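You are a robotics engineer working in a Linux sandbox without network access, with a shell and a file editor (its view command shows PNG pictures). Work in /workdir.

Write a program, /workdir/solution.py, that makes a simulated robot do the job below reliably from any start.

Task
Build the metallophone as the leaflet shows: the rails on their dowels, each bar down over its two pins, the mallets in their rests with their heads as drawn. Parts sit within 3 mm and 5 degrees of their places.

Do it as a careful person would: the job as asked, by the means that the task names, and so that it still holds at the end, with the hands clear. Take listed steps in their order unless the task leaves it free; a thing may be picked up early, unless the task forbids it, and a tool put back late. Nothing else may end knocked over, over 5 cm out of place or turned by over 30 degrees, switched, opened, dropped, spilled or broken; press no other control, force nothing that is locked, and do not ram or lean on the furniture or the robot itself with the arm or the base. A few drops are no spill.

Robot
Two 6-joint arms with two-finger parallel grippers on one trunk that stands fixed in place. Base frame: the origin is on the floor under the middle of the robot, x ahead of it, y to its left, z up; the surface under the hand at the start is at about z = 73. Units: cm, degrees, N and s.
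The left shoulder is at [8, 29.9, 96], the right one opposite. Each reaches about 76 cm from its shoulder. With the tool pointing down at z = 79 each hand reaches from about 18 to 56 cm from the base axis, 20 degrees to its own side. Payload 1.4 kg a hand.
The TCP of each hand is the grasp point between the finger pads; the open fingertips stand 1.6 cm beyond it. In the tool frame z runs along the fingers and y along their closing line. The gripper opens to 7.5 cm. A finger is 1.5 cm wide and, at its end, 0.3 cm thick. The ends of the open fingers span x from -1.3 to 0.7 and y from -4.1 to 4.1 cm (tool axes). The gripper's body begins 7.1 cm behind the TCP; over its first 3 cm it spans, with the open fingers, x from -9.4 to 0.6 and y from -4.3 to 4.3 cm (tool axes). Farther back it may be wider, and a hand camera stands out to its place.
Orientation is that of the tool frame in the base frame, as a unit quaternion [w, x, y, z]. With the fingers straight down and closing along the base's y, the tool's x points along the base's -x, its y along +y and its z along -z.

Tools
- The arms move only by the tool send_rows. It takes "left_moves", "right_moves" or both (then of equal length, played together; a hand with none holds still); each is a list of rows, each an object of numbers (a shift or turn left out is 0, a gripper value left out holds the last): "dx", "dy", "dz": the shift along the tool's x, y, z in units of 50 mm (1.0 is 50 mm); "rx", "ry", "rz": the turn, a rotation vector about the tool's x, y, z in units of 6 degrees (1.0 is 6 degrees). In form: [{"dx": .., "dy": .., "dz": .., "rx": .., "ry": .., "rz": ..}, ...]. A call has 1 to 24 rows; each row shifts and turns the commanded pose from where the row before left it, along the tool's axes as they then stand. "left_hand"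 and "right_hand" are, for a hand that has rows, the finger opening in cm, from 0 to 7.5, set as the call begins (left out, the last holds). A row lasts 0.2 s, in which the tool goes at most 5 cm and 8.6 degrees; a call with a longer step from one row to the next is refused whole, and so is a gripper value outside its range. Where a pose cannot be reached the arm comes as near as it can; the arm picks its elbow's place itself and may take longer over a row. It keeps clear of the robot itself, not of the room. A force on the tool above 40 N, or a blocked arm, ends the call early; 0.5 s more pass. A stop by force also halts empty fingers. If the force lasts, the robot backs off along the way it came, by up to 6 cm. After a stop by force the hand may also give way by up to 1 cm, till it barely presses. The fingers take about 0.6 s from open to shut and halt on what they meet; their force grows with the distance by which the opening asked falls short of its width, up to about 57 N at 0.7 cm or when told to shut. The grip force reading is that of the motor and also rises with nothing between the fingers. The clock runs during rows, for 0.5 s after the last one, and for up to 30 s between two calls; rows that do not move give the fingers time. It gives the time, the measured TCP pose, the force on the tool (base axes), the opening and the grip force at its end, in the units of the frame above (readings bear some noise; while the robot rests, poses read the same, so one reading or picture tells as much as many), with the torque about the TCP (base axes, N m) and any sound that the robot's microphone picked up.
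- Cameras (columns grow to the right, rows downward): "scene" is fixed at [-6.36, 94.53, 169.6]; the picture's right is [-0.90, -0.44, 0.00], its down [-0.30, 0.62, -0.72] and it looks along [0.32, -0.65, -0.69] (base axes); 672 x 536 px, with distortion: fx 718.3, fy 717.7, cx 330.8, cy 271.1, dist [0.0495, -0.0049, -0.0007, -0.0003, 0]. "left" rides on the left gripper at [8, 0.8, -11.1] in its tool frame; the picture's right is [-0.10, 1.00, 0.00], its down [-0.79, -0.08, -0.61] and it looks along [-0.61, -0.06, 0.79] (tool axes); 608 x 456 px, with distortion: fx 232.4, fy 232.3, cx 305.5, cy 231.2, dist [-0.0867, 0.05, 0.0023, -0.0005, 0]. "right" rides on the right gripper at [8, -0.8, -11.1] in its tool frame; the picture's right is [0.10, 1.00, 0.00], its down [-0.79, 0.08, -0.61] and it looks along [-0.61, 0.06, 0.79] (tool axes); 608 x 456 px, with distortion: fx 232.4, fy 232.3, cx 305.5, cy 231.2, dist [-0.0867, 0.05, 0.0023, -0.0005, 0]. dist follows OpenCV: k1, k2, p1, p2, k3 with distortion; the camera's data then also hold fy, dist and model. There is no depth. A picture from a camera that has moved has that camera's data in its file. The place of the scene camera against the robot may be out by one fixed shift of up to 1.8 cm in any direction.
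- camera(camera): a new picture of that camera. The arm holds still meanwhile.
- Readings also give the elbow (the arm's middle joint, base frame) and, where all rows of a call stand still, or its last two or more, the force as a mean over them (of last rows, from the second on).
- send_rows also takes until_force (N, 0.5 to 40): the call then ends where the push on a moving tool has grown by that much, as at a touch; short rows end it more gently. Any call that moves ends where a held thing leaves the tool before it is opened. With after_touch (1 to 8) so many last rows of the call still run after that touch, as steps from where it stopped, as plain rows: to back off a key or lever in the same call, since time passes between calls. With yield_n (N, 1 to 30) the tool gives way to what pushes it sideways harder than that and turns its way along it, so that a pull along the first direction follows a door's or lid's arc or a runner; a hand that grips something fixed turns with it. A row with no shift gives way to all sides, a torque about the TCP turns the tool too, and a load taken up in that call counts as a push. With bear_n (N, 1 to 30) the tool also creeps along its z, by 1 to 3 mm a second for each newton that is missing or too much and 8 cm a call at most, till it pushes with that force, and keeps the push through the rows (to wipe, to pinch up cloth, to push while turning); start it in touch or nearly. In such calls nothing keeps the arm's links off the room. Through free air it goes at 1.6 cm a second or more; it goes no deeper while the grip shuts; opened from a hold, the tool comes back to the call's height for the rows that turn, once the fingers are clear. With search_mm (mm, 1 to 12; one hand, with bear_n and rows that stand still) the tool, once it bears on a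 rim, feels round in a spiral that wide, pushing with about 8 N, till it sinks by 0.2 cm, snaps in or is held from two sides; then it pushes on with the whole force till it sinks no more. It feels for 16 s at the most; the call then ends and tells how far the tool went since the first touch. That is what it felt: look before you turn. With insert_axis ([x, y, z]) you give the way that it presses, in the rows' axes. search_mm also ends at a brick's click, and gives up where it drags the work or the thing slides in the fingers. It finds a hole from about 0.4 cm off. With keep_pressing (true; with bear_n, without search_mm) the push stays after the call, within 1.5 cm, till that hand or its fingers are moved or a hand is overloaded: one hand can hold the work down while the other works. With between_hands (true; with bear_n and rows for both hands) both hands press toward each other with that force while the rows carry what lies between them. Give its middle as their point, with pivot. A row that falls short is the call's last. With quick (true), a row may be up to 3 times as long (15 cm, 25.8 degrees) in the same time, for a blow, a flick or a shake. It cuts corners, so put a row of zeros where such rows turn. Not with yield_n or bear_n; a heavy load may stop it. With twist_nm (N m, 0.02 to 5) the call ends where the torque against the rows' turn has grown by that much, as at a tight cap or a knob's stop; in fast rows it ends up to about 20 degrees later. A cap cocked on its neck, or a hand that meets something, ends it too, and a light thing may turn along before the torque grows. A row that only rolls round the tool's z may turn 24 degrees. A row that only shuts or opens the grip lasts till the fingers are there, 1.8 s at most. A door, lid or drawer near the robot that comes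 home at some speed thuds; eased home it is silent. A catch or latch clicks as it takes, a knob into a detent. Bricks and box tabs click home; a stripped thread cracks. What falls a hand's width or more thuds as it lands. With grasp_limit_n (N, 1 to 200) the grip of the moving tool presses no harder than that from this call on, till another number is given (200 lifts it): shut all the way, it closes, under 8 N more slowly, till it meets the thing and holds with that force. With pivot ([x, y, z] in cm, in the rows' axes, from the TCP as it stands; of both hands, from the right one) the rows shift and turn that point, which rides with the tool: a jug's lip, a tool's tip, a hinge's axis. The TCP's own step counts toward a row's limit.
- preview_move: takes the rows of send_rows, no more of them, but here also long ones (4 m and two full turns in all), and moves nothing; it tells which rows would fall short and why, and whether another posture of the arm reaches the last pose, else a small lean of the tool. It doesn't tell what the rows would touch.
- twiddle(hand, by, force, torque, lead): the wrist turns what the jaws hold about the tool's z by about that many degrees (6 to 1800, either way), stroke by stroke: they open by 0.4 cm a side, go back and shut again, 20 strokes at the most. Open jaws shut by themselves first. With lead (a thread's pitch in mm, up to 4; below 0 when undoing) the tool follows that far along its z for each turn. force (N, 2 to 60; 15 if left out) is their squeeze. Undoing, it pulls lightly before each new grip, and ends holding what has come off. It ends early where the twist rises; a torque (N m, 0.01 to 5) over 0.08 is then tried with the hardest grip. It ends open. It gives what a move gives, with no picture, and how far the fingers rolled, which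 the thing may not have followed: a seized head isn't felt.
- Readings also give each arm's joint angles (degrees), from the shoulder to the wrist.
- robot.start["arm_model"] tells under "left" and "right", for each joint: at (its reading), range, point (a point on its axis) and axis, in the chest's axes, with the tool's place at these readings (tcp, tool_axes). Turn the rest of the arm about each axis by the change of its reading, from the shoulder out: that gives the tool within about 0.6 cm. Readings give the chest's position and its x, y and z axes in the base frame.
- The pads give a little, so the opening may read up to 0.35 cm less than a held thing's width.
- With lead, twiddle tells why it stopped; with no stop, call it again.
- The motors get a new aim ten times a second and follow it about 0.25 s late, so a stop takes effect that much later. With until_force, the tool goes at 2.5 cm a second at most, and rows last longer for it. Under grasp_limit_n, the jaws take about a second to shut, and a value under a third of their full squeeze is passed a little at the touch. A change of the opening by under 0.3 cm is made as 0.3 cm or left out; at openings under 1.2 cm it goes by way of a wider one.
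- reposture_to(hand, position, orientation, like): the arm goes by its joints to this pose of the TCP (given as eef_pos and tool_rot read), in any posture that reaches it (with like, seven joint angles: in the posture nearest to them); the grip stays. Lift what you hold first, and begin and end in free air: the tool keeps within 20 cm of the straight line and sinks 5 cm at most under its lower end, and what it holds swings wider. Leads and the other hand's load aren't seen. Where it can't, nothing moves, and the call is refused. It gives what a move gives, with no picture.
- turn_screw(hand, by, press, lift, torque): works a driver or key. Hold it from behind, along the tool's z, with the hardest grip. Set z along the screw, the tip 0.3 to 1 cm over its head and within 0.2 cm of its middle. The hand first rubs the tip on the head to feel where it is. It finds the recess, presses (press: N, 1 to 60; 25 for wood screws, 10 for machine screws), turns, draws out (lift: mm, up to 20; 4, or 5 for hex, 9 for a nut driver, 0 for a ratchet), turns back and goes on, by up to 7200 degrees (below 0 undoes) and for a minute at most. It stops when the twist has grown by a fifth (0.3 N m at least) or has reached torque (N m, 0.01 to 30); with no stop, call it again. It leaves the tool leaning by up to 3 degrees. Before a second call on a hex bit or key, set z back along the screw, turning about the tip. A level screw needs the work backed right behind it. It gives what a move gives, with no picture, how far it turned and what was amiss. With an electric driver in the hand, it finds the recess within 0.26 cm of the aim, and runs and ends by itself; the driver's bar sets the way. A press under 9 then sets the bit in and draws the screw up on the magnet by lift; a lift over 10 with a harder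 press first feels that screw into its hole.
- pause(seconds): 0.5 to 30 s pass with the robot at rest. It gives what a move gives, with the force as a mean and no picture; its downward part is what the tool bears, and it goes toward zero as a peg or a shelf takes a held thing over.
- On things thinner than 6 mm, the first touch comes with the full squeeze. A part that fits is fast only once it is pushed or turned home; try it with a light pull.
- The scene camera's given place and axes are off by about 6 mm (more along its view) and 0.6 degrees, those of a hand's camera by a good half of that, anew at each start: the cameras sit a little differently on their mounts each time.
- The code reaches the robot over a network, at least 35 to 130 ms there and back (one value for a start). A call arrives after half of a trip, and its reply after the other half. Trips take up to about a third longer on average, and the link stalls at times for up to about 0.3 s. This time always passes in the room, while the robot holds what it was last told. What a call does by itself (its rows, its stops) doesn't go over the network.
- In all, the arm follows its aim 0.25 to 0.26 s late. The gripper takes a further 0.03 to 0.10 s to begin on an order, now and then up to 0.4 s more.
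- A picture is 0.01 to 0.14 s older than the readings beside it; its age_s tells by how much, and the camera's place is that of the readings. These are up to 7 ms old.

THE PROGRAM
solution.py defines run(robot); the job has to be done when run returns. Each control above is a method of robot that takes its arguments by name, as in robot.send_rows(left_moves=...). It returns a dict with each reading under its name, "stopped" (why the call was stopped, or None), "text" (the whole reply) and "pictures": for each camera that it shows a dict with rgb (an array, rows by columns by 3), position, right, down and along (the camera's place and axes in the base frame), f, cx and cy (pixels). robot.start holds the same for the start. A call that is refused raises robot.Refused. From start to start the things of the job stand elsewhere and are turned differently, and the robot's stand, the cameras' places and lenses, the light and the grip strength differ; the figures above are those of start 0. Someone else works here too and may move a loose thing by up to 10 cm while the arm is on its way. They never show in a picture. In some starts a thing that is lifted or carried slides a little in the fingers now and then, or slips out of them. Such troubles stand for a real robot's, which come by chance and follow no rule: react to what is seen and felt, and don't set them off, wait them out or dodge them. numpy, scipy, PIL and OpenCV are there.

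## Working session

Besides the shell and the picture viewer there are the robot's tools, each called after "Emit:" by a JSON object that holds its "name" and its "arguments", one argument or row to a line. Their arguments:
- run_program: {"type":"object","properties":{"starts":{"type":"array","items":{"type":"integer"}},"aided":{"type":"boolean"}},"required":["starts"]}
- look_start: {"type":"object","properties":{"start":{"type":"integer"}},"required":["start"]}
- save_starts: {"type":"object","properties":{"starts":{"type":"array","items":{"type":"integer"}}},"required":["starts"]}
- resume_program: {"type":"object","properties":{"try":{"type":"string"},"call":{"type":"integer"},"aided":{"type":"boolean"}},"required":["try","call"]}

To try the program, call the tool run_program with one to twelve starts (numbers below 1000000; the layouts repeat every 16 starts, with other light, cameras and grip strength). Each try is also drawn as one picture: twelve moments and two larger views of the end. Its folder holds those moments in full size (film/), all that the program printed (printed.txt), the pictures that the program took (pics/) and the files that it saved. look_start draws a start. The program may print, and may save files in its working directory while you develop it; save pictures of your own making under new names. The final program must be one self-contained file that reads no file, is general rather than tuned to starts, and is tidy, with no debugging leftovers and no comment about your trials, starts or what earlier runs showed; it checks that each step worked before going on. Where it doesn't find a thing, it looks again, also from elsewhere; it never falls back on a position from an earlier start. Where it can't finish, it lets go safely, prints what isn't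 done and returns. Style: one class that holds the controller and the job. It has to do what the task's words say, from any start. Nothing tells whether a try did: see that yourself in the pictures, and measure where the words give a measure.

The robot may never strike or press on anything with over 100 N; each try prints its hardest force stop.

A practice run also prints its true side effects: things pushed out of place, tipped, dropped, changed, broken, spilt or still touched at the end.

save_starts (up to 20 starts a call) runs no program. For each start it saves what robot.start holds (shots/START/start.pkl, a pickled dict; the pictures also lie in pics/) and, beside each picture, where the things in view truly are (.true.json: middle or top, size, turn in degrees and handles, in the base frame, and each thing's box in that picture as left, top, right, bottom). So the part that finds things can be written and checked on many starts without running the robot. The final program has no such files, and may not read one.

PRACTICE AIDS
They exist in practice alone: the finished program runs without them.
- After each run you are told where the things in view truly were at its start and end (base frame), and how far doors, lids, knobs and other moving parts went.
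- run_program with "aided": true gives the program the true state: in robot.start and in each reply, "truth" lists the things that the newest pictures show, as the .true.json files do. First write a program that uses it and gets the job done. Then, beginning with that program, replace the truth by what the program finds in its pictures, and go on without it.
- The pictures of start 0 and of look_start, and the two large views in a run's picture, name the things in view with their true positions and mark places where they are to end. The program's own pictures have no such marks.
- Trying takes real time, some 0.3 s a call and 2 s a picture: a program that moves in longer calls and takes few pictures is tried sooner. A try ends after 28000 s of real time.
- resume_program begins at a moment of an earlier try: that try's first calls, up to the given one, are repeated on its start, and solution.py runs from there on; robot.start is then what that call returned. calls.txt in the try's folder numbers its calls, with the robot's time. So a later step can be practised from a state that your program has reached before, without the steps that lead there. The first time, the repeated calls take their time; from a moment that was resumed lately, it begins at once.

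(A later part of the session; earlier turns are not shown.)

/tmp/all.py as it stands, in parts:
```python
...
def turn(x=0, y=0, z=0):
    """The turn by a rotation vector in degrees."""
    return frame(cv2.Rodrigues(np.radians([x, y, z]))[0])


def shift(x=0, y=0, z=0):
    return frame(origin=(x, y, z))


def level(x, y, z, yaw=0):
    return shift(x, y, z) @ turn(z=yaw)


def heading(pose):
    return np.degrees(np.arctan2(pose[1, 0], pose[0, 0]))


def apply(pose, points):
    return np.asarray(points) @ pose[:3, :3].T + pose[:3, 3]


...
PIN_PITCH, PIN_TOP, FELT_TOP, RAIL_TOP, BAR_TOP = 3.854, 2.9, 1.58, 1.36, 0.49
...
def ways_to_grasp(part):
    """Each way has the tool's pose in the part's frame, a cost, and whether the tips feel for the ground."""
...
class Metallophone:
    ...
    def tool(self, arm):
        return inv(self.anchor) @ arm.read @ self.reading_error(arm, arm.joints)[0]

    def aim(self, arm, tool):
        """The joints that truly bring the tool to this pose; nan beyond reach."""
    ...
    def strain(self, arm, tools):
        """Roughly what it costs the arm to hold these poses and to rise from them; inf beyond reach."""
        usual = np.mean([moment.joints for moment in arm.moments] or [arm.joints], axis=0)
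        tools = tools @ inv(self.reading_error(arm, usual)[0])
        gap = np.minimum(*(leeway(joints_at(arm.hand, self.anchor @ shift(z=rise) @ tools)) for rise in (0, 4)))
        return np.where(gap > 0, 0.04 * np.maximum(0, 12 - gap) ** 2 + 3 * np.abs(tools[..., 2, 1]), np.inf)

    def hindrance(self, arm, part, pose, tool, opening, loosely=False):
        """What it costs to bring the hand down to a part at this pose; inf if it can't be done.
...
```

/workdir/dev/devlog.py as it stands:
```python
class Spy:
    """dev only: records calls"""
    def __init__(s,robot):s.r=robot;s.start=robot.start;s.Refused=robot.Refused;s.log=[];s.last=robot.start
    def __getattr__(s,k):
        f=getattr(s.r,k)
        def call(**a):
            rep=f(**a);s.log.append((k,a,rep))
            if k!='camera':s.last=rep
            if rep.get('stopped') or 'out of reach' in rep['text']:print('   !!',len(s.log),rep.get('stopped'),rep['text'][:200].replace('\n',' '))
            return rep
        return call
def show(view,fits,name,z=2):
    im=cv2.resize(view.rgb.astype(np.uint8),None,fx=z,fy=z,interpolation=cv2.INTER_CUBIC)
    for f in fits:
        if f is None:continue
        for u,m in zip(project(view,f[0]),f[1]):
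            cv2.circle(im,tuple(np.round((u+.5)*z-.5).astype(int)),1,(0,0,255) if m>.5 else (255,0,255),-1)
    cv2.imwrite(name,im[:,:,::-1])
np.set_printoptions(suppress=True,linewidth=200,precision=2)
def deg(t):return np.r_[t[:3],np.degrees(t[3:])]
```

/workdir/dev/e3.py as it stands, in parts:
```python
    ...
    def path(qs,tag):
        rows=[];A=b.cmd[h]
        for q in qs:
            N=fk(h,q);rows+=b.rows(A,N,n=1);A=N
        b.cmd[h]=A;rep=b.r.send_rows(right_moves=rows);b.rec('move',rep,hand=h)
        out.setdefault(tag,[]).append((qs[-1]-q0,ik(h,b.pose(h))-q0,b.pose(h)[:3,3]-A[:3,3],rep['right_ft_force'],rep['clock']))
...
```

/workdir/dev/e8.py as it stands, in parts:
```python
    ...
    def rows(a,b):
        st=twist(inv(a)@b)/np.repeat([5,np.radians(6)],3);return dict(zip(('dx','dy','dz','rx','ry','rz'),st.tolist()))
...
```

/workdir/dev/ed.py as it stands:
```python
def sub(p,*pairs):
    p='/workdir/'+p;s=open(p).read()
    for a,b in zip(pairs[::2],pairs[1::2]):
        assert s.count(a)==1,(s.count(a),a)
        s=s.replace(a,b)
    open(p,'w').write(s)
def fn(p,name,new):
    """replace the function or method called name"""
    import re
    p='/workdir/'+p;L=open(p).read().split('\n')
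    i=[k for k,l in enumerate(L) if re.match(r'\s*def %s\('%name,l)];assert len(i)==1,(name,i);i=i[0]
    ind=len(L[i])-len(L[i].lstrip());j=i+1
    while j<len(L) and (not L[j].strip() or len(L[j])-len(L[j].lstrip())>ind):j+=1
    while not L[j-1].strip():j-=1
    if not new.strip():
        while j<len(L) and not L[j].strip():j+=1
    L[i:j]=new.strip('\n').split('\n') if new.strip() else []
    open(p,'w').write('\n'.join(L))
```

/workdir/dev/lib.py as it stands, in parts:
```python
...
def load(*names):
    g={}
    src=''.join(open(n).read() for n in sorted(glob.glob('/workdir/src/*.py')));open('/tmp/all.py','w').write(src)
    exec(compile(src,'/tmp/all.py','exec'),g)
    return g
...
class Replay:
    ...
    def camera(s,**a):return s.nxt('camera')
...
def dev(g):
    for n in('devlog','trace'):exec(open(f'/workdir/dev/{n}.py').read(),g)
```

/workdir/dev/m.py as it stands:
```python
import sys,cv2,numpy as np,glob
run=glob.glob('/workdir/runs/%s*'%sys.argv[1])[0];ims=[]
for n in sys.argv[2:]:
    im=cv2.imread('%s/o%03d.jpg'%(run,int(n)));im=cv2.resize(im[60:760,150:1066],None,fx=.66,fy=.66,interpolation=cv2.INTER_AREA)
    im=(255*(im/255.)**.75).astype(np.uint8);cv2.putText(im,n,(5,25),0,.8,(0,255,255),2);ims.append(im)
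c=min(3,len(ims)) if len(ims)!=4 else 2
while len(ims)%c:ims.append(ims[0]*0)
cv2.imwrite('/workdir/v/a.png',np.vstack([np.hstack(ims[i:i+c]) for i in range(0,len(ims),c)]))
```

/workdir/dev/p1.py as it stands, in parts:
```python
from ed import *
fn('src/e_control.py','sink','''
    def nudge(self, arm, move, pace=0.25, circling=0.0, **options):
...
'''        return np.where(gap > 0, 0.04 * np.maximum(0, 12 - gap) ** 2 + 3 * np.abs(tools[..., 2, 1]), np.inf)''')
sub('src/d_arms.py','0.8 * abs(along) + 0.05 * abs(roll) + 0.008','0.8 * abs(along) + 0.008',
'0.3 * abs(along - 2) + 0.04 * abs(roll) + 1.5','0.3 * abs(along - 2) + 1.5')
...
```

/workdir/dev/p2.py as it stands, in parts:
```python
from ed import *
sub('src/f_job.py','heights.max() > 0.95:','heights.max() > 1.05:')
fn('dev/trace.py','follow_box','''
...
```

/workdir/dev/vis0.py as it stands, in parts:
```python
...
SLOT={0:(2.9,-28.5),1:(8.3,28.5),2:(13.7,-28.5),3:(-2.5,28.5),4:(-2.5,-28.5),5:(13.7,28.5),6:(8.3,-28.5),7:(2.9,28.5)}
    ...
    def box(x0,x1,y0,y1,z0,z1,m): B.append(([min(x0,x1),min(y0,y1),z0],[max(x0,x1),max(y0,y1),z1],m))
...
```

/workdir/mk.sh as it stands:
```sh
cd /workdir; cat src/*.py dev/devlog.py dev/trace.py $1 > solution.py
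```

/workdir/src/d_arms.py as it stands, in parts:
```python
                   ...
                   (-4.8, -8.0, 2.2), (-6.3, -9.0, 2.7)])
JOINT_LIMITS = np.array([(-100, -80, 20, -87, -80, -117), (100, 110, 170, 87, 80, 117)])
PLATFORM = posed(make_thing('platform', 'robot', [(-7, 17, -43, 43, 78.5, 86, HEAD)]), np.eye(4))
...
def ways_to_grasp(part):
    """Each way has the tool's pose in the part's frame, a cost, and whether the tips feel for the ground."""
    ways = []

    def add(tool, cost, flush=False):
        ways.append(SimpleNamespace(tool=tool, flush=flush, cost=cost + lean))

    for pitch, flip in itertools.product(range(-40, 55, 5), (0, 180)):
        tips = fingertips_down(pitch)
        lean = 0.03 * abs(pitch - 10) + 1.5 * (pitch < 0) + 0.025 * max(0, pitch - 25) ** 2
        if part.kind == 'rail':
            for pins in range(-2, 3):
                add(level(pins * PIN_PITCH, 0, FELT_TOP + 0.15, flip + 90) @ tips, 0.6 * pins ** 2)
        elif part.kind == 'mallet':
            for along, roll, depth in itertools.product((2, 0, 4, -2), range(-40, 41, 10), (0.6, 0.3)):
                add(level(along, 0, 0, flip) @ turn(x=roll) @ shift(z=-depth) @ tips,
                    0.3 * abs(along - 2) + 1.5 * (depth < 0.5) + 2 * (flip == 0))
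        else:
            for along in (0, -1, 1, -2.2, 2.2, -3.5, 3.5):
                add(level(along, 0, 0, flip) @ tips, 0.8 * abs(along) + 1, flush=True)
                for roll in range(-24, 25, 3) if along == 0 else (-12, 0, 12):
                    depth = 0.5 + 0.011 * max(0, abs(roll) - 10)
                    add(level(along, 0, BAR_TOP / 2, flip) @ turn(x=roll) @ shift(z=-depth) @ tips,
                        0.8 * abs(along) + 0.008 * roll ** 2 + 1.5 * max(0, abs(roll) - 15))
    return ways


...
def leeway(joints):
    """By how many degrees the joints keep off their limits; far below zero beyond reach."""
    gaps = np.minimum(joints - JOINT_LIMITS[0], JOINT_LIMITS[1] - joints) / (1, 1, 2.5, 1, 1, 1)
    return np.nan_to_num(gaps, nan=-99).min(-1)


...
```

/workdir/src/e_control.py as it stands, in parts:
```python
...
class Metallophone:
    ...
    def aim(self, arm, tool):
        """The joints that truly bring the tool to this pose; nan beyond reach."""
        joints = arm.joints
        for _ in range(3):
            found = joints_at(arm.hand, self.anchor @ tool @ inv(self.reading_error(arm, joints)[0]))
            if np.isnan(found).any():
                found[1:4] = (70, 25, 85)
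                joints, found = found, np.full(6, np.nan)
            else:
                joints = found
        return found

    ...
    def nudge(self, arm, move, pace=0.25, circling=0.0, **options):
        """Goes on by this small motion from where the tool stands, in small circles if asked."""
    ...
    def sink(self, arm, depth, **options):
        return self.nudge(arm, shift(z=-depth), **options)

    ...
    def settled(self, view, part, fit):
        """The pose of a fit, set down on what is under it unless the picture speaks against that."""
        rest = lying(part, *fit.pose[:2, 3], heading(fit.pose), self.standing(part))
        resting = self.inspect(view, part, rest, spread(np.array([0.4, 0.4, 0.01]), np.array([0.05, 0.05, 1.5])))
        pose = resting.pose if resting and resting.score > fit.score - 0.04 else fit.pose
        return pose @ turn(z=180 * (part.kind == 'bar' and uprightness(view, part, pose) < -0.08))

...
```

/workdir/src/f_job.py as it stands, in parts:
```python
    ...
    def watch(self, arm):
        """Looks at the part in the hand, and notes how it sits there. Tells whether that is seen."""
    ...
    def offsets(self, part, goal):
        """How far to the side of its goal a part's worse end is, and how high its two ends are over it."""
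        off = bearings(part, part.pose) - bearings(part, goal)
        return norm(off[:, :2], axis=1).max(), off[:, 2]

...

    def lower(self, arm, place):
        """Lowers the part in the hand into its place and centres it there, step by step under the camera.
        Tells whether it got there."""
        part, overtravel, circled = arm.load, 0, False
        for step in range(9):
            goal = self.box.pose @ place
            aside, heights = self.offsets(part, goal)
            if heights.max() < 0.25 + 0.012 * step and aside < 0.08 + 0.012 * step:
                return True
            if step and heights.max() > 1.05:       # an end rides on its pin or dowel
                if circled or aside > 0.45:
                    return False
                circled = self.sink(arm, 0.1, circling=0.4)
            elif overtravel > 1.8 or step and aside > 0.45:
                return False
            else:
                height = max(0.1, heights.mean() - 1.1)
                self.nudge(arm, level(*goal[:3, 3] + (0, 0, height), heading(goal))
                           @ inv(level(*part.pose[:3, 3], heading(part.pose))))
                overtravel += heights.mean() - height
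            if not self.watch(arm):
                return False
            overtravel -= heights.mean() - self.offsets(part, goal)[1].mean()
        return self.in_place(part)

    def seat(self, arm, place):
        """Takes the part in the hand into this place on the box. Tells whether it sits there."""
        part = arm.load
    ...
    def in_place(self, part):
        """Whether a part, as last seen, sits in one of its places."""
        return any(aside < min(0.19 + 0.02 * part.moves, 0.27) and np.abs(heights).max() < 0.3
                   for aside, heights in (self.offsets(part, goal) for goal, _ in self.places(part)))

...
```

Emit:
{"name": "run_program", "arguments": {
  "starts": [18]
}}

```text
start 18: the program ran to its end; ended at 103 s after 46 calls; force stops 0; side effects: none; picture: runs/018_start18/film.png
truly, at the start (base frame, cm): pin rail middle [43.7, 4.0, 75.3], turned -90.0 degrees; pin rail middle [38.5, 4.0, 75.3], turned -90.0 degrees; tone bar middle [54.4, -24.5, 75.3], turned 0.0 degrees; tone bar middle [59.8, 32.5, 75.3], turned 0.0 degrees; tone bar middle [65.2, -24.5, 75.3], turned 0.0 degrees; tone bar middle [49.0, 32.5, 75.3], turned 0.0 degrees; tone bar middle [49.0, -24.5, 75.3], turned 0.0 degrees; tone bar middle [65.2, 32.5, 75.3], turned 0.0 degrees; tone bar middle [59.8, -24.5, 75.3], turned 0.0 degrees; tone bar middle [54.4, 32.5, 75.3], turned 0.0 degrees; lesson mallet middle [40.4, 32.0, 75.4], turned 90.0 degrees; lesson mallet middle [40.4, -24.0, 75.4], turned -90.0 degrees; workbench lamp switch middle [30.8, -65.2, 63.3], turned to 7.0 degrees (shut -7.0, open 7.0)
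truly, at the end (base frame, cm): pin rail middle [43.7, 4.0, 75.3], turned -90.0 degrees; pin rail middle [38.5, 4.0, 75.3], turned -90.0 degrees; tone bar middle [54.4, -24.5, 75.3], turned 0.0 degrees; tone bar middle [59.8, 32.5, 75.3], turned 0.0 degrees; tone bar middle [65.2, -24.5, 75.3], turned 0.0 degrees; tone bar middle [49.0, 32.5, 75.3], turned 0.0 degrees; tone bar middle [49.0, -24.5, 75.3], turned 0.0 degrees; tone bar middle [65.2, 32.5, 75.3], turned 0.0 degrees; tone bar middle [59.8, -24.5, 75.3], turned 0.0 degrees; tone bar middle [54.4, 32.5, 75.3], turned 0.0 degrees; lesson mallet middle [40.4, 32.0, 75.4], turned 90.0 degrees; lesson mallet middle [40.4, -24.0, 75.4], turned -90.0 degrees; orange record cloth middle [67.8, 56.3, 75.0], its own corners [[66.5, 55.5, 73.1], [60.5, 49.1, 73.6], [74.5, 50.0, 73.1], [72.0, 63.8, 73.1]], 29% lying open; metallophone sound box middle [57.3, 4.0, 76.2], turned -90.0 degrees; metallophone work board middle [51.5, 4.0, 74.4], turned -90.0 degrees; workbench lamp switch middle [30.8, -65.2, 63.3], turned to 7.0 degrees (shut -7.0, open 7.0)
truly, parts that move: workbench lamp switch turns from -7 (shut) to 7 (open) degrees: 7 at the start, 7 to 7 on the way, 7 at the end
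804 d0.62/0.6 box 0.81 0.0,-0.2,0.0 up 0.47
 11   34   spot rail [-13.05  -0.02   0.  ] 90 tilt 0 0.84/0.82 0.48/0.60 0.83 cam 0.78/1020 d1.23/2.7 box 0.74 0.1,-0.0,0.0 
 11   34   spot teal bar [ -2.56 -28.51   1.2 ] 90 tilt 0 0.56/0.45 0.47/0.00 0.86 cam 0.78/1020 d1.23/2.7 box 0.74 0.1,-0.0,0.0 up 0.16
 11   34   spot blue bar [13.54 28.39  1.2 ] 89 tilt 0 0.86/1.00 0.74/0.63 0.86 cam 0.78/1020 d1.23/2.7 box 0.74 0.1,-0.0,0.0 up 0.30
 11   34   spot mallet [-11.05 -28.11   1.42] -90 tilt 0 0.62/0.00 0.43/0.01 0.83 cam 0.78/1020 d1.23/2.7 box 0.74 0.1,-0.0,0.0 
 13   40 ROUTE blue bar left final c11 t27/27 l6/28  0s
[  0.44  73.97  27.87  61.8   18.6  -82.8 ]
0 age 0.085 [61.12 20.63 87.59] 0.72 [ 0.36 -0.3   0.07 -1.02 -1.22  0.3 ]
1 age 0.065 [61.11 20.63 87.58] 0.72 [ 0.36 -0.3   0.08 -1.01 -1.25  0.32]
2 age 0.082 [61.11 20.63 87.58] 0.73 [ 0.35 -0.31  0.07 -1.01 -1.22  0.28]
[  0.44  73.7   28.54  61.41  18.6  -82.8 ]
after pause 0.72 [ 0.35 -0.29  0.1  -0.98 -1.23  0.26]
 21   54 FIND blue bar [13.54 28.39  1.2 ]
 24   61   spot blue bar [13.59 28.55  1.2 ] 90 tilt 0 0.50/0.70 0.39/0.42 0.84 cam 0.79/624 d0.12/0.3 box 0.81 0.1,-0.2,-0.0 up 0.62
 24   61  found True
 24   61 ROUTE blue bar left final c11 t27/27 l5/28  0s
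[  0.48  75.89  24.6   63.75  19.05 -84.12]
0 age 0.078 [61.49 20.63 87.47] 0.79 [ 0.36  0.79  0.91 -2.87 -1.3   0.71]
1 age 0.097 [61.22 20.62 86.99] 0.75 [ 0.01 -0.88 -0.02 -0.45 -1.46 -0.13]
2 age 0.067 [61.22 20.62 86.98] 0.75 [ 0.01 -0.89 -0.02 -0.43 -1.46 -0.12]
[  0.4   76.42  24.14  64.54  19.09 -84.18]
after pause 0.77 [ 0.18 -0.52  0.2  -1.2  -1.43  0.17]
 32   76 FIND blue bar [13.59 28.55  1.2 ]
 35   82   spot blue bar [13.6  28.54  1.2 ] 90 tilt 0 0.44/0.63 0.43/0.46 0.85 cam 0.80/640 d0.07/0.1 box 0.82 0.0,-0.4,-0.0 up 0.59
 35   82  found True
 35   82 ROUTE blue bar left final c11 t27/27 l5/28  0s
[  0.38  78.96  21.24  67.36  19.   -84.06]
0 age 0.083 [60.68 20.62 85.62] 0.72 [ 1.08  3.03  2.01 -5.94 -1.09  1.93]
1 age 0.079 [61.02 20.63 85.64] 0.76 [ 0.93  3.01  1.65 -6.71 -1.16  2.17]
2 age 0.069 [61.03 20.63 85.64] 0.79 [ 0.65  1.47  0.91 -4.61 -1.17  1.52]
[  0.42  80.04  20.2   66.98  18.97 -83.97]
after pause 0.75 [ 0.3  -0.96  0.14 -0.92 -1.35  0.29]
 43   97 FIND blue bar [13.6  28.54  1.2 ]
 46  103   spot blue bar [13.6  28.53  1.2 ] 90 tilt 0 0.47/0.67 0.43/0.45 0.84 cam 0.80/636 d0.10/0.1 box 0.82 -0.0,-0.6,-0.0 up 0.56
 46  103  found True
BRIEF {'ROUTE': 3, 'FIND': 3}
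calls 46 pictures 20 clock 103.1
```

```bash
cd /workdir && awk '($1>=156 && $1<=213) || /!!/' runs/017_start18/printed.txt | cut -c1-200; python dev/m.py 017_start18 160 162 167 176 181 188
```

```text
156  298   confirm orange bar True True cam 0.74/733 d0.22/0.2 box 0.73 0.2,0.2,-0.1 0.64 0.62 [ 1.3 -0.1 -0.   1.3 -0.   0. ]
156  298 ROUTE yellow bar right STOP [-14. -12.   0.] -90 c18 t16/16 l7/24  2s
160  312   recheck True cam 0.75/400 d0.31/0.3 0.70 0.70 [-0.05 -0.06  0.    0.    0.   -0.22]
162  315   recheck True cam 0.74/302 d0.05/0.2 0.72 0.71 [ 0.01 -0.02  0.   -0.    0.   -0.01]
167  323   watch True w2.10 cam 0.81/289 d0.01/0.1 0.64 0.65 slip 0.21/0.7  F3
167  323  route yellow bar right STOP [-14. -12.   0.] -90 c14 t16/16 l4/24  0s
   !! 168 stopped in row 4 (right hand): the held thing left the tool; the commanded pose is now the measured one clock: 324.9 left_eef_pos: [25.85, 38.82, 98.31] left_tool_rot: [0.063, 0.034, 0.997, 
168  325   TRAVEL FAILED [-13.68 -11.89   4.99]
168  325 ABANDON 0.0
170  328 FIND yellow bar [ 13.57 -28.13   6.7 ]
172  333   spot yellow bar [ 13.14 -28.52   1.2 ] 92 tilt 0 0.78/0.84 0.51/0.64 0.77 cam 0.74/501 d0.34/0.4 box 0.73 0.2,0.4,-0.1 up 0.36
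172  333  found True
172  333 ROUTE yellow bar right STOP [-12. -12.   0.] -60 c18 t21/21 l8/21  2s
174  341   recheck True cam 0.74/484 d0.19/0.2 0.73 0.79 [ 0.06 -0.03  0.   -0.    0.   -0.17]
176  344   recheck True cam 0.71/344 d0.32/0.2 0.78 0.76 [ 0.04 -0.01  0.   -0.   -0.01  0.08]
181  353   watch True w2.10 cam 0.76/361 d0.03/0.0 0.74 slip 0.10/0.2  F2
181  353  route yellow bar right STOP [-12. -12.   0.] -60 c15 t20/21 l8/21  0s
   !! 182 stopped in row 22 (right hand): the held thing left the tool; the commanded pose is now the measured one clock: 358.4 left_eef_pos: [25.87, 38.8, 98.31] left_tool_rot: [0.063, 0.034, 0.997, 
182  358   TRAVEL FAILED [-11.87 -11.71   4.79]
182  358 ABANDON 0.0
184  362 FIND yellow bar [ -2.19 -19.12   7.61]
186  365   spot yellow bar [ -1.93 -20.23  -0.  ] 2 tilt 0 0.85/0.84 0.55/0.59 0.85 cam 0.78/1241 d0.08/0.2 box 0.76 0.2,0.4,-0.1 up 0.42
186  365  found True
186  365 ROUTE yellow bar right STOP [-12. -12.   0.] -60 c13 t10/10 l23/24 flush 1s
188  368   recheck True cam 0.76/913 d0.11/0.1 box 0.72 0.2,0.5,-0.1 0.77 0.76 [-0.02  0.02 -0.    0.    0.    0.02]
190  371   recheck True cam 0.73/623 d0.26/0.3 box 0.68 0.1,0.6,-0.1 0.70 0.70 [ 0.01  0.01  0.   -0.   -0.   -0.04]
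195  380   watch True w2.07 cam 0.72/595 d0.06/0.1 box 0.66 0.1,0.6,-0.1 0.72 0.70 slip 0.14/0.2  F1
195  380  route yellow bar right STOP [-12. -12.   0.] -60 c12 t9/10 l23/24  0s
197  386   watch True w2.07 cam 0.71/229 d0.11/0.3 box 0.71 0.1,0.6,-0.1 0.78 slip 0.04/0.1  F2
202  393   recheck True cam 0.69/219 d0.04/0.2 box 0.70 0.1,0.7,-0.0 0.84 0.84 [-0.03 -0.15 -0.   -0.    0.    0.05]
202  393 ROUTE yellow bar left final c4 t30/30 l29/12 flush 0s
206  406   recheck True cam 0.72/457 d0.19/0.1 box 0.65 0.2,0.7,0.1 0.86 0.85 [ 0.13  0.39 -0.    0.    0.   -0.74]
208  409   recheck True cam 0.67/310 d0.08/0.2 box 0.62 0.2,0.7,0.1 0.84 0.82 [-0.01  0.02 -0.    0.   -0.   -0.03]
213  417   watch True w2.07 cam 0.66/302 d0.08/0.0 box 0.63 0.2,0.7,0.2 0.79 slip 0.19/0.4  F1
213  417  route yellow bar left final c0 t29/30 l28/12  0s
```

View /workdir/v/a.png

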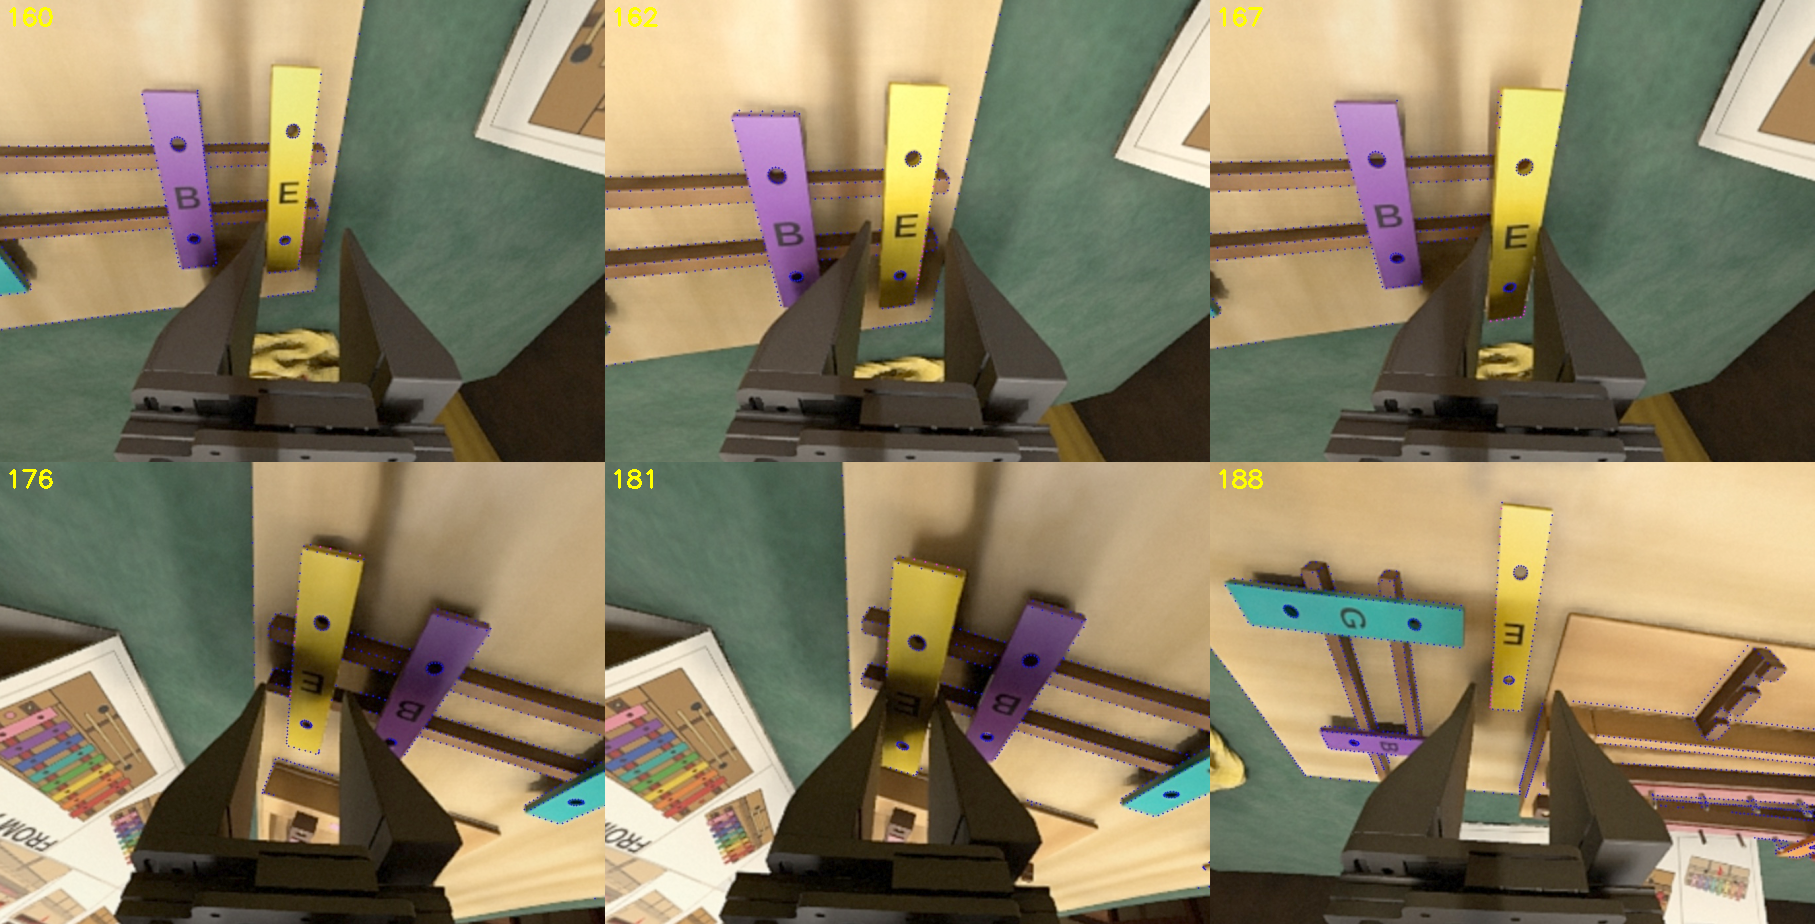

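```bash
cd /workdir/dev && cat > /tmp/p.py <<'EOF'
import sys;sys.path.insert(0,'/workdir/dev')
from ed import *
sub('src/d_arms.py','(-100, -80, 20, -87, -80, -117)','(-100, -80, 28, -87, -80, -117)','/ (1, 1, 2.5, 1, 1, 1)','/ (1, 1, 1.8, 1, 1, 1)',
'''                for roll in range(-24, 25, 3) if along == 0 else (-12, 0, 12):
                    depth = 0.5 + 0.011 * max(0, abs(roll) - 10)
                    add(level(along, 0, BAR_TOP / 2, flip) @ turn(x=roll) @ shift(z=-depth) @ tips,
                        0.8 * abs(along) + 0.008 * roll ** 2 + 1.5 * max(0, abs(roll) - 15))
''','''                for roll in range(-24, 25, 3) if along == 0 else (-12, 0, 12):
                    depth = np.interp(abs(roll), (0, 12, 21, 24), (0.55, 0.75, 0.75, 0.67))
                    add(level(along, 0, BAR_TOP / 2, flip) @ turn(x=roll) @ shift(z=-depth) @ tips,
                        0.8 * abs(along) + 0.008 * roll ** 2 + 1.5 * max(0, abs(roll) - 15))
''')
sub('src/e_control.py','found[1:4] = (70, 25, 85)','found[1:4] = (70, 30, 80)',
'''        pose = resting.pose if resting and resting.score > fit.score - 0.04 else fit.pose
''','''        sunken = fit.pose[2, 3] < rest[2, 3]
        pose = resting.pose if resting and resting.score > fit.score - (0.2 if sunken else 0.04) else fit.pose
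''')
fn('src/f_job.py','lower','''
    def lower(self, arm, place):
        """Lowers the part in the hand into its place and centres it there, step by step under the camera.
        Tells whether it got there."""
        part, overtravel, circled = arm.load, 0, False
        for step in range(9):
            goal, slack = self.box.pose @ place, 0.012 * step
            aside, heights = self.offsets(part, goal)
            down = heights.min() < 0.28 + slack and heights.max() < 0.45 * part.travel + slack
            if down and aside < 0.08 + slack:
                return True
            if step and heights.max() > 1.05:       # an end rides on its pin or dowel
                if circled or aside > 0.45:
                    return False
                circled = self.sink(arm, 0.1, circling=0.4)
            elif overtravel > 1.8 or step and aside > 0.45:
                return False
            else:
                height = heights.mean() if down else max(0.12, heights.mean() - 1.1)
                self.nudge(arm, level(*goal[:3, 3] + (0, 0, height), heading(goal))
                           @ inv(level(*part.pose[:3, 3], heading(part.pose))))
                overtravel += heights.mean() - height
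            if not self.watch(arm):
                return False
            overtravel -= heights.mean() - self.offsets(part, goal)[1].mean()
        return self.in_place(part)
''')
EOF
python /tmp/p.py; (python t11.py 2 3 4 5 & python t11.py 6 8 15 0; wait)
```

```text
2 (51.5, 4) 61s rai: l c6 t35/35 l27/13 | rai: l c6 t25/25 l30/14 | red: r~ c10 t10/10 l19/26 l c1 t25/25 l31/16F | ora: l c2 t26/26 l11/15 | yel: r~ c23 t27/27 l11/29 l c2 t30/30 l15/14F | gre: l c2 t31/31 l23/13 | tea: r c11 t37/37 l20/10 | blu: l~ c26 t21/21 l10/21 r c6 t30/30 l26/12F | pur: r c8 t35/35 l10/11 | pin: l~ c11 t10/10 l20/22 r c2 t30/30 l32/14F | mal: l c0 t20/20 l17/14 | mal: r c0 t25/25 l28/15
3 (46.5, 9) 20s rai: l c1 t25/25 l26/16 | rai: l c5 t15/15 l28/17 | red: r~ c10 t10/10 l30/15 l c1 t15/15 l36/20F | ora: l c0 t15/15 l18/18 | yel: r~ c13 t17/17 l12/14 l c1 t15/15 l36/14F | gre: l c0 t20/20 l36/17 | tea: r c5 t33/33 l31/11 | blu: l c2 t26/26 l15/19 | pur: r c1 t30/30 l20/14 | pin: l c5 t29/29 l33/9 | mal: l c0 t10/10 l12/28 | mal: r c0 t20/20 l23/14
6 (46.5, -1) 88s rai: r c2 t30/30 l31/12 | rai: r c6 t20/20 l30/17 | red: r~ c10 t10/10 l29/28 l c1 t20/20 l24/19F | ora: l c0 t20/20 l18/14 | yel: r~ c13 t13/13 l15/28 l c1 t25/25 l29/15F | gre: l c1 t30/30 l14/15 | tea: r c1 t25/25 l22/14 | blu: l c13 t30/30 l19/7 | pur: r c0 t20/20 l19/17 | pin: l~ c10 t10/10 l25/21 r c1 t15/15 l29/14F | mal: l c0 t10/10 l23/13 | mal: r c0 t10/10 l23/24
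8 (46.5, -11) 36s rai: r c1 t25/25 l27/14 | rai: r c5 t15/15 l26/20 | red: r c3 t31/31 l7/13 | ora: l c5 t26/26 l6/11 | yel: r c6 t33/33 l8/12 | gre: r c3 t31/31 l10/22 | tea: r c1 t20/20 l9/19 | blu: l~ c13 t22/22 l13/16 r c1 t15/15 l21/16F | pur: r c0 t15/15 l15/19 | pin: l~ c10 t10/10 l12/16 r c1 t15/15 l27/21F | mal: l c1 t20/22 l24/13 | mal: r c0 t5/5 l12/33
15 (31.5, -1) 4s rai: r c2 t0/0 l29/17 | rai: l~ c17 t25/25 l34/22 l c7 t0/0 l39/22 | red: r c1 t25/25 l20/15 | ora: l c0 t10/10 l25/36 | yel: r c0 t10/10 l30/17 | gre: l c0 t10/10 l14/27 | tea: r c0 t10/10 l14/30 | blu: l c0 t15/15 l23/17 | pur: r c0 t10/10 l30/38 | pin: l c2 t26/26 l13/13 | mal: l c1 t31/10 l19/39 | mal: r c1 t31/10 l19/33
0 (36.5, 9) 6s rai: l c2 t0/0 l27/11 | rai: l c7 t5/5 l27/21 | red: r~ c10 t10/10 l32/14 l c1 t10/10 l33/37F | ora: l c0 t10/10 l39/35 | yel: r c4 t32/32 l18/14 | gre: l c0 t10/10 l22/30 | tea: r c0 t25/25 l21/16 | blu: l c0 t10/10 l29/20 | pur: r c0 t10/10 l38/16 | pin: l c0 t20/20 l29/17 | mal: l c0 t5/5 l10/36 | mal: r c0 t10/10 l12/24
4 (46.5, 4) 58s rai: l c2 t30/30 l27/17 | rai: l c6 t20/20 l31/15 | red: r~ c10 t10/10 l32/21 l c1 t15/15 l28/17F | ora: l c0 t20/20 l19/20 | yel: r~ c13 t13/13 l14/35 l c1 t20/20 l34/16F | gre: l c0 t25/25 l25/17 | tea: r c2 t31/31 l28/14 | blu: l c3 t28/28 l19/13 | pur: r c0 t25/25 l19/16 | pin: l~ c10 t10/10 l32/23 r c1 t20/20 l27/15F | mal: l c0 t10/10 l22/22 | mal: r c0 t10/10 l23/15
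5 (46.5, -11) 35s rai: r c1 t25/25 l27/14 | rai: r c5 t15/15 l26/20 | red: r c3 t31/31 l7/13 | ora: l c5 t26/26 l6/11 | yel: r c6 t33/33 l8/12 | gre: r c3 t31/31 l10/22 | tea: r c1 t20/20 l9/19 | blu: l~ c13 t22/22 l13/16 r c1 t15/15 l21/16F | pur: r c0 t15/15 l15/19 | pin: l~ c10 t10/10 l12/16 r c1 t15/15 l27/21F | mal: l c1 t20/22 l24/13 | mal: r c0 t5/5 l12/33
```

```bash
cd /workdir/dev && cat > t19.py <<'EOF'
from lib import *
g=load();globals().update(g)
import vis0
class R:
    def __init__(s,st):s.start=st
BC={2:(51.5,4),3:(46.5,9),6:(46.5,-1),8:(46.5,-11)}
st=pickle.load(open(f'/workdir/shots/0/start.pkl','rb'))
for n in map(int,sys.argv[1:]):
    s=Metallophone(R(st));s.box.pose=shift(5.8);s.anchor=shift(*BC[n],73.9)
    for r,x in zip(s.rails,(-7.8,-13)):r.pose=level(x,0,0,90)
    for i,b in enumerate(s.bars):b.pose=level(*vis0.SLOT[i],1.2,90)
    for i in (2,5):
        p=s.bars[i];rows=[];s.hindrances={}
        for w in ways_to_grasp(p):
            for arm in s.arms:
                T=p.pose@w.tool;c=w.cost+s.strain(arm,T)
                if c<30:rows.append((c,arm,w,T))
        rows.sort(key=lambda r:r[0]);k=0
        for c,arm,w,T in rows:
            h=s.hindrance(arm,p,p.pose,T,3.6)
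            print(n,p.name,arm.hand,'c%.1f h%.1f'%(c,h),'roll %.0f'%np.degrees(np.arcsin(w.tool[2,1])),'pitch %.0f'%np.degrees(np.arcsin(w.tool[0,2])),'x %.1f'%apply(w.tool,(0,0,1.6))[0],'elbow',s.aim(arm,T)[2].round(),s.aim(arm,shift(z=4)@T)[2].round());k+=1
            if k>7:break
EOF
python t19.py 2
```

```text
2 yellow bar right c8.2 hinf roll -15 pitch 20 x 0.2 elbow 35.0 29.0
2 yellow bar right c8.2 hinf roll -15 pitch 25 x 0.2 elbow 35.0 29.0
2 yellow bar right c8.7 h0.0 roll -18 pitch 20 x 0.2 elbow 47.0 44.0
2 yellow bar right c8.7 h0.0 roll -18 pitch 15 x 0.2 elbow 47.0 43.0
2 yellow bar right c8.8 h0.0 roll 18 pitch -5 x -0.2 elbow 46.0 42.0
2 yellow bar right c8.9 h0.0 roll -18 pitch 25 x 0.2 elbow 47.0 44.0
2 yellow bar right c8.9 h0.0 roll 18 pitch -10 x -0.2 elbow 45.0 41.0
2 yellow bar right c8.9 h0.0 roll 18 pitch -0 x -0.2 elbow 46.0 42.0
2 blue bar left c8.1 hinf roll -15 pitch 15 x 0.2 elbow 35.0 29.0
2 blue bar left c8.4 hinf roll -15 pitch 20 x 0.2 elbow 35.0 28.0
2 blue bar left c8.5 h0.0 roll 18 pitch -10 x -0.2 elbow 47.0 43.0
2 blue bar left c8.6 h0.0 roll -18 pitch 10 x 0.2 elbow 47.0 43.0
2 blue bar left c8.6 h0.0 roll -18 pitch 15 x 0.2 elbow 47.0 44.0
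2 blue bar left c8.7 h0.0 roll 18 pitch -5 x -0.2 elbow 47.0 43.0
2 blue bar left c8.8 h0.0 roll -18 pitch 20 x 0.2 elbow 47.0 44.0
2 blue bar left c8.9 h0.0 roll 18 pitch -15 x -0.2 elbow 46.0 42.0
```

```bash
cd /workdir && ./mk.sh
```

```text
(no output)
```

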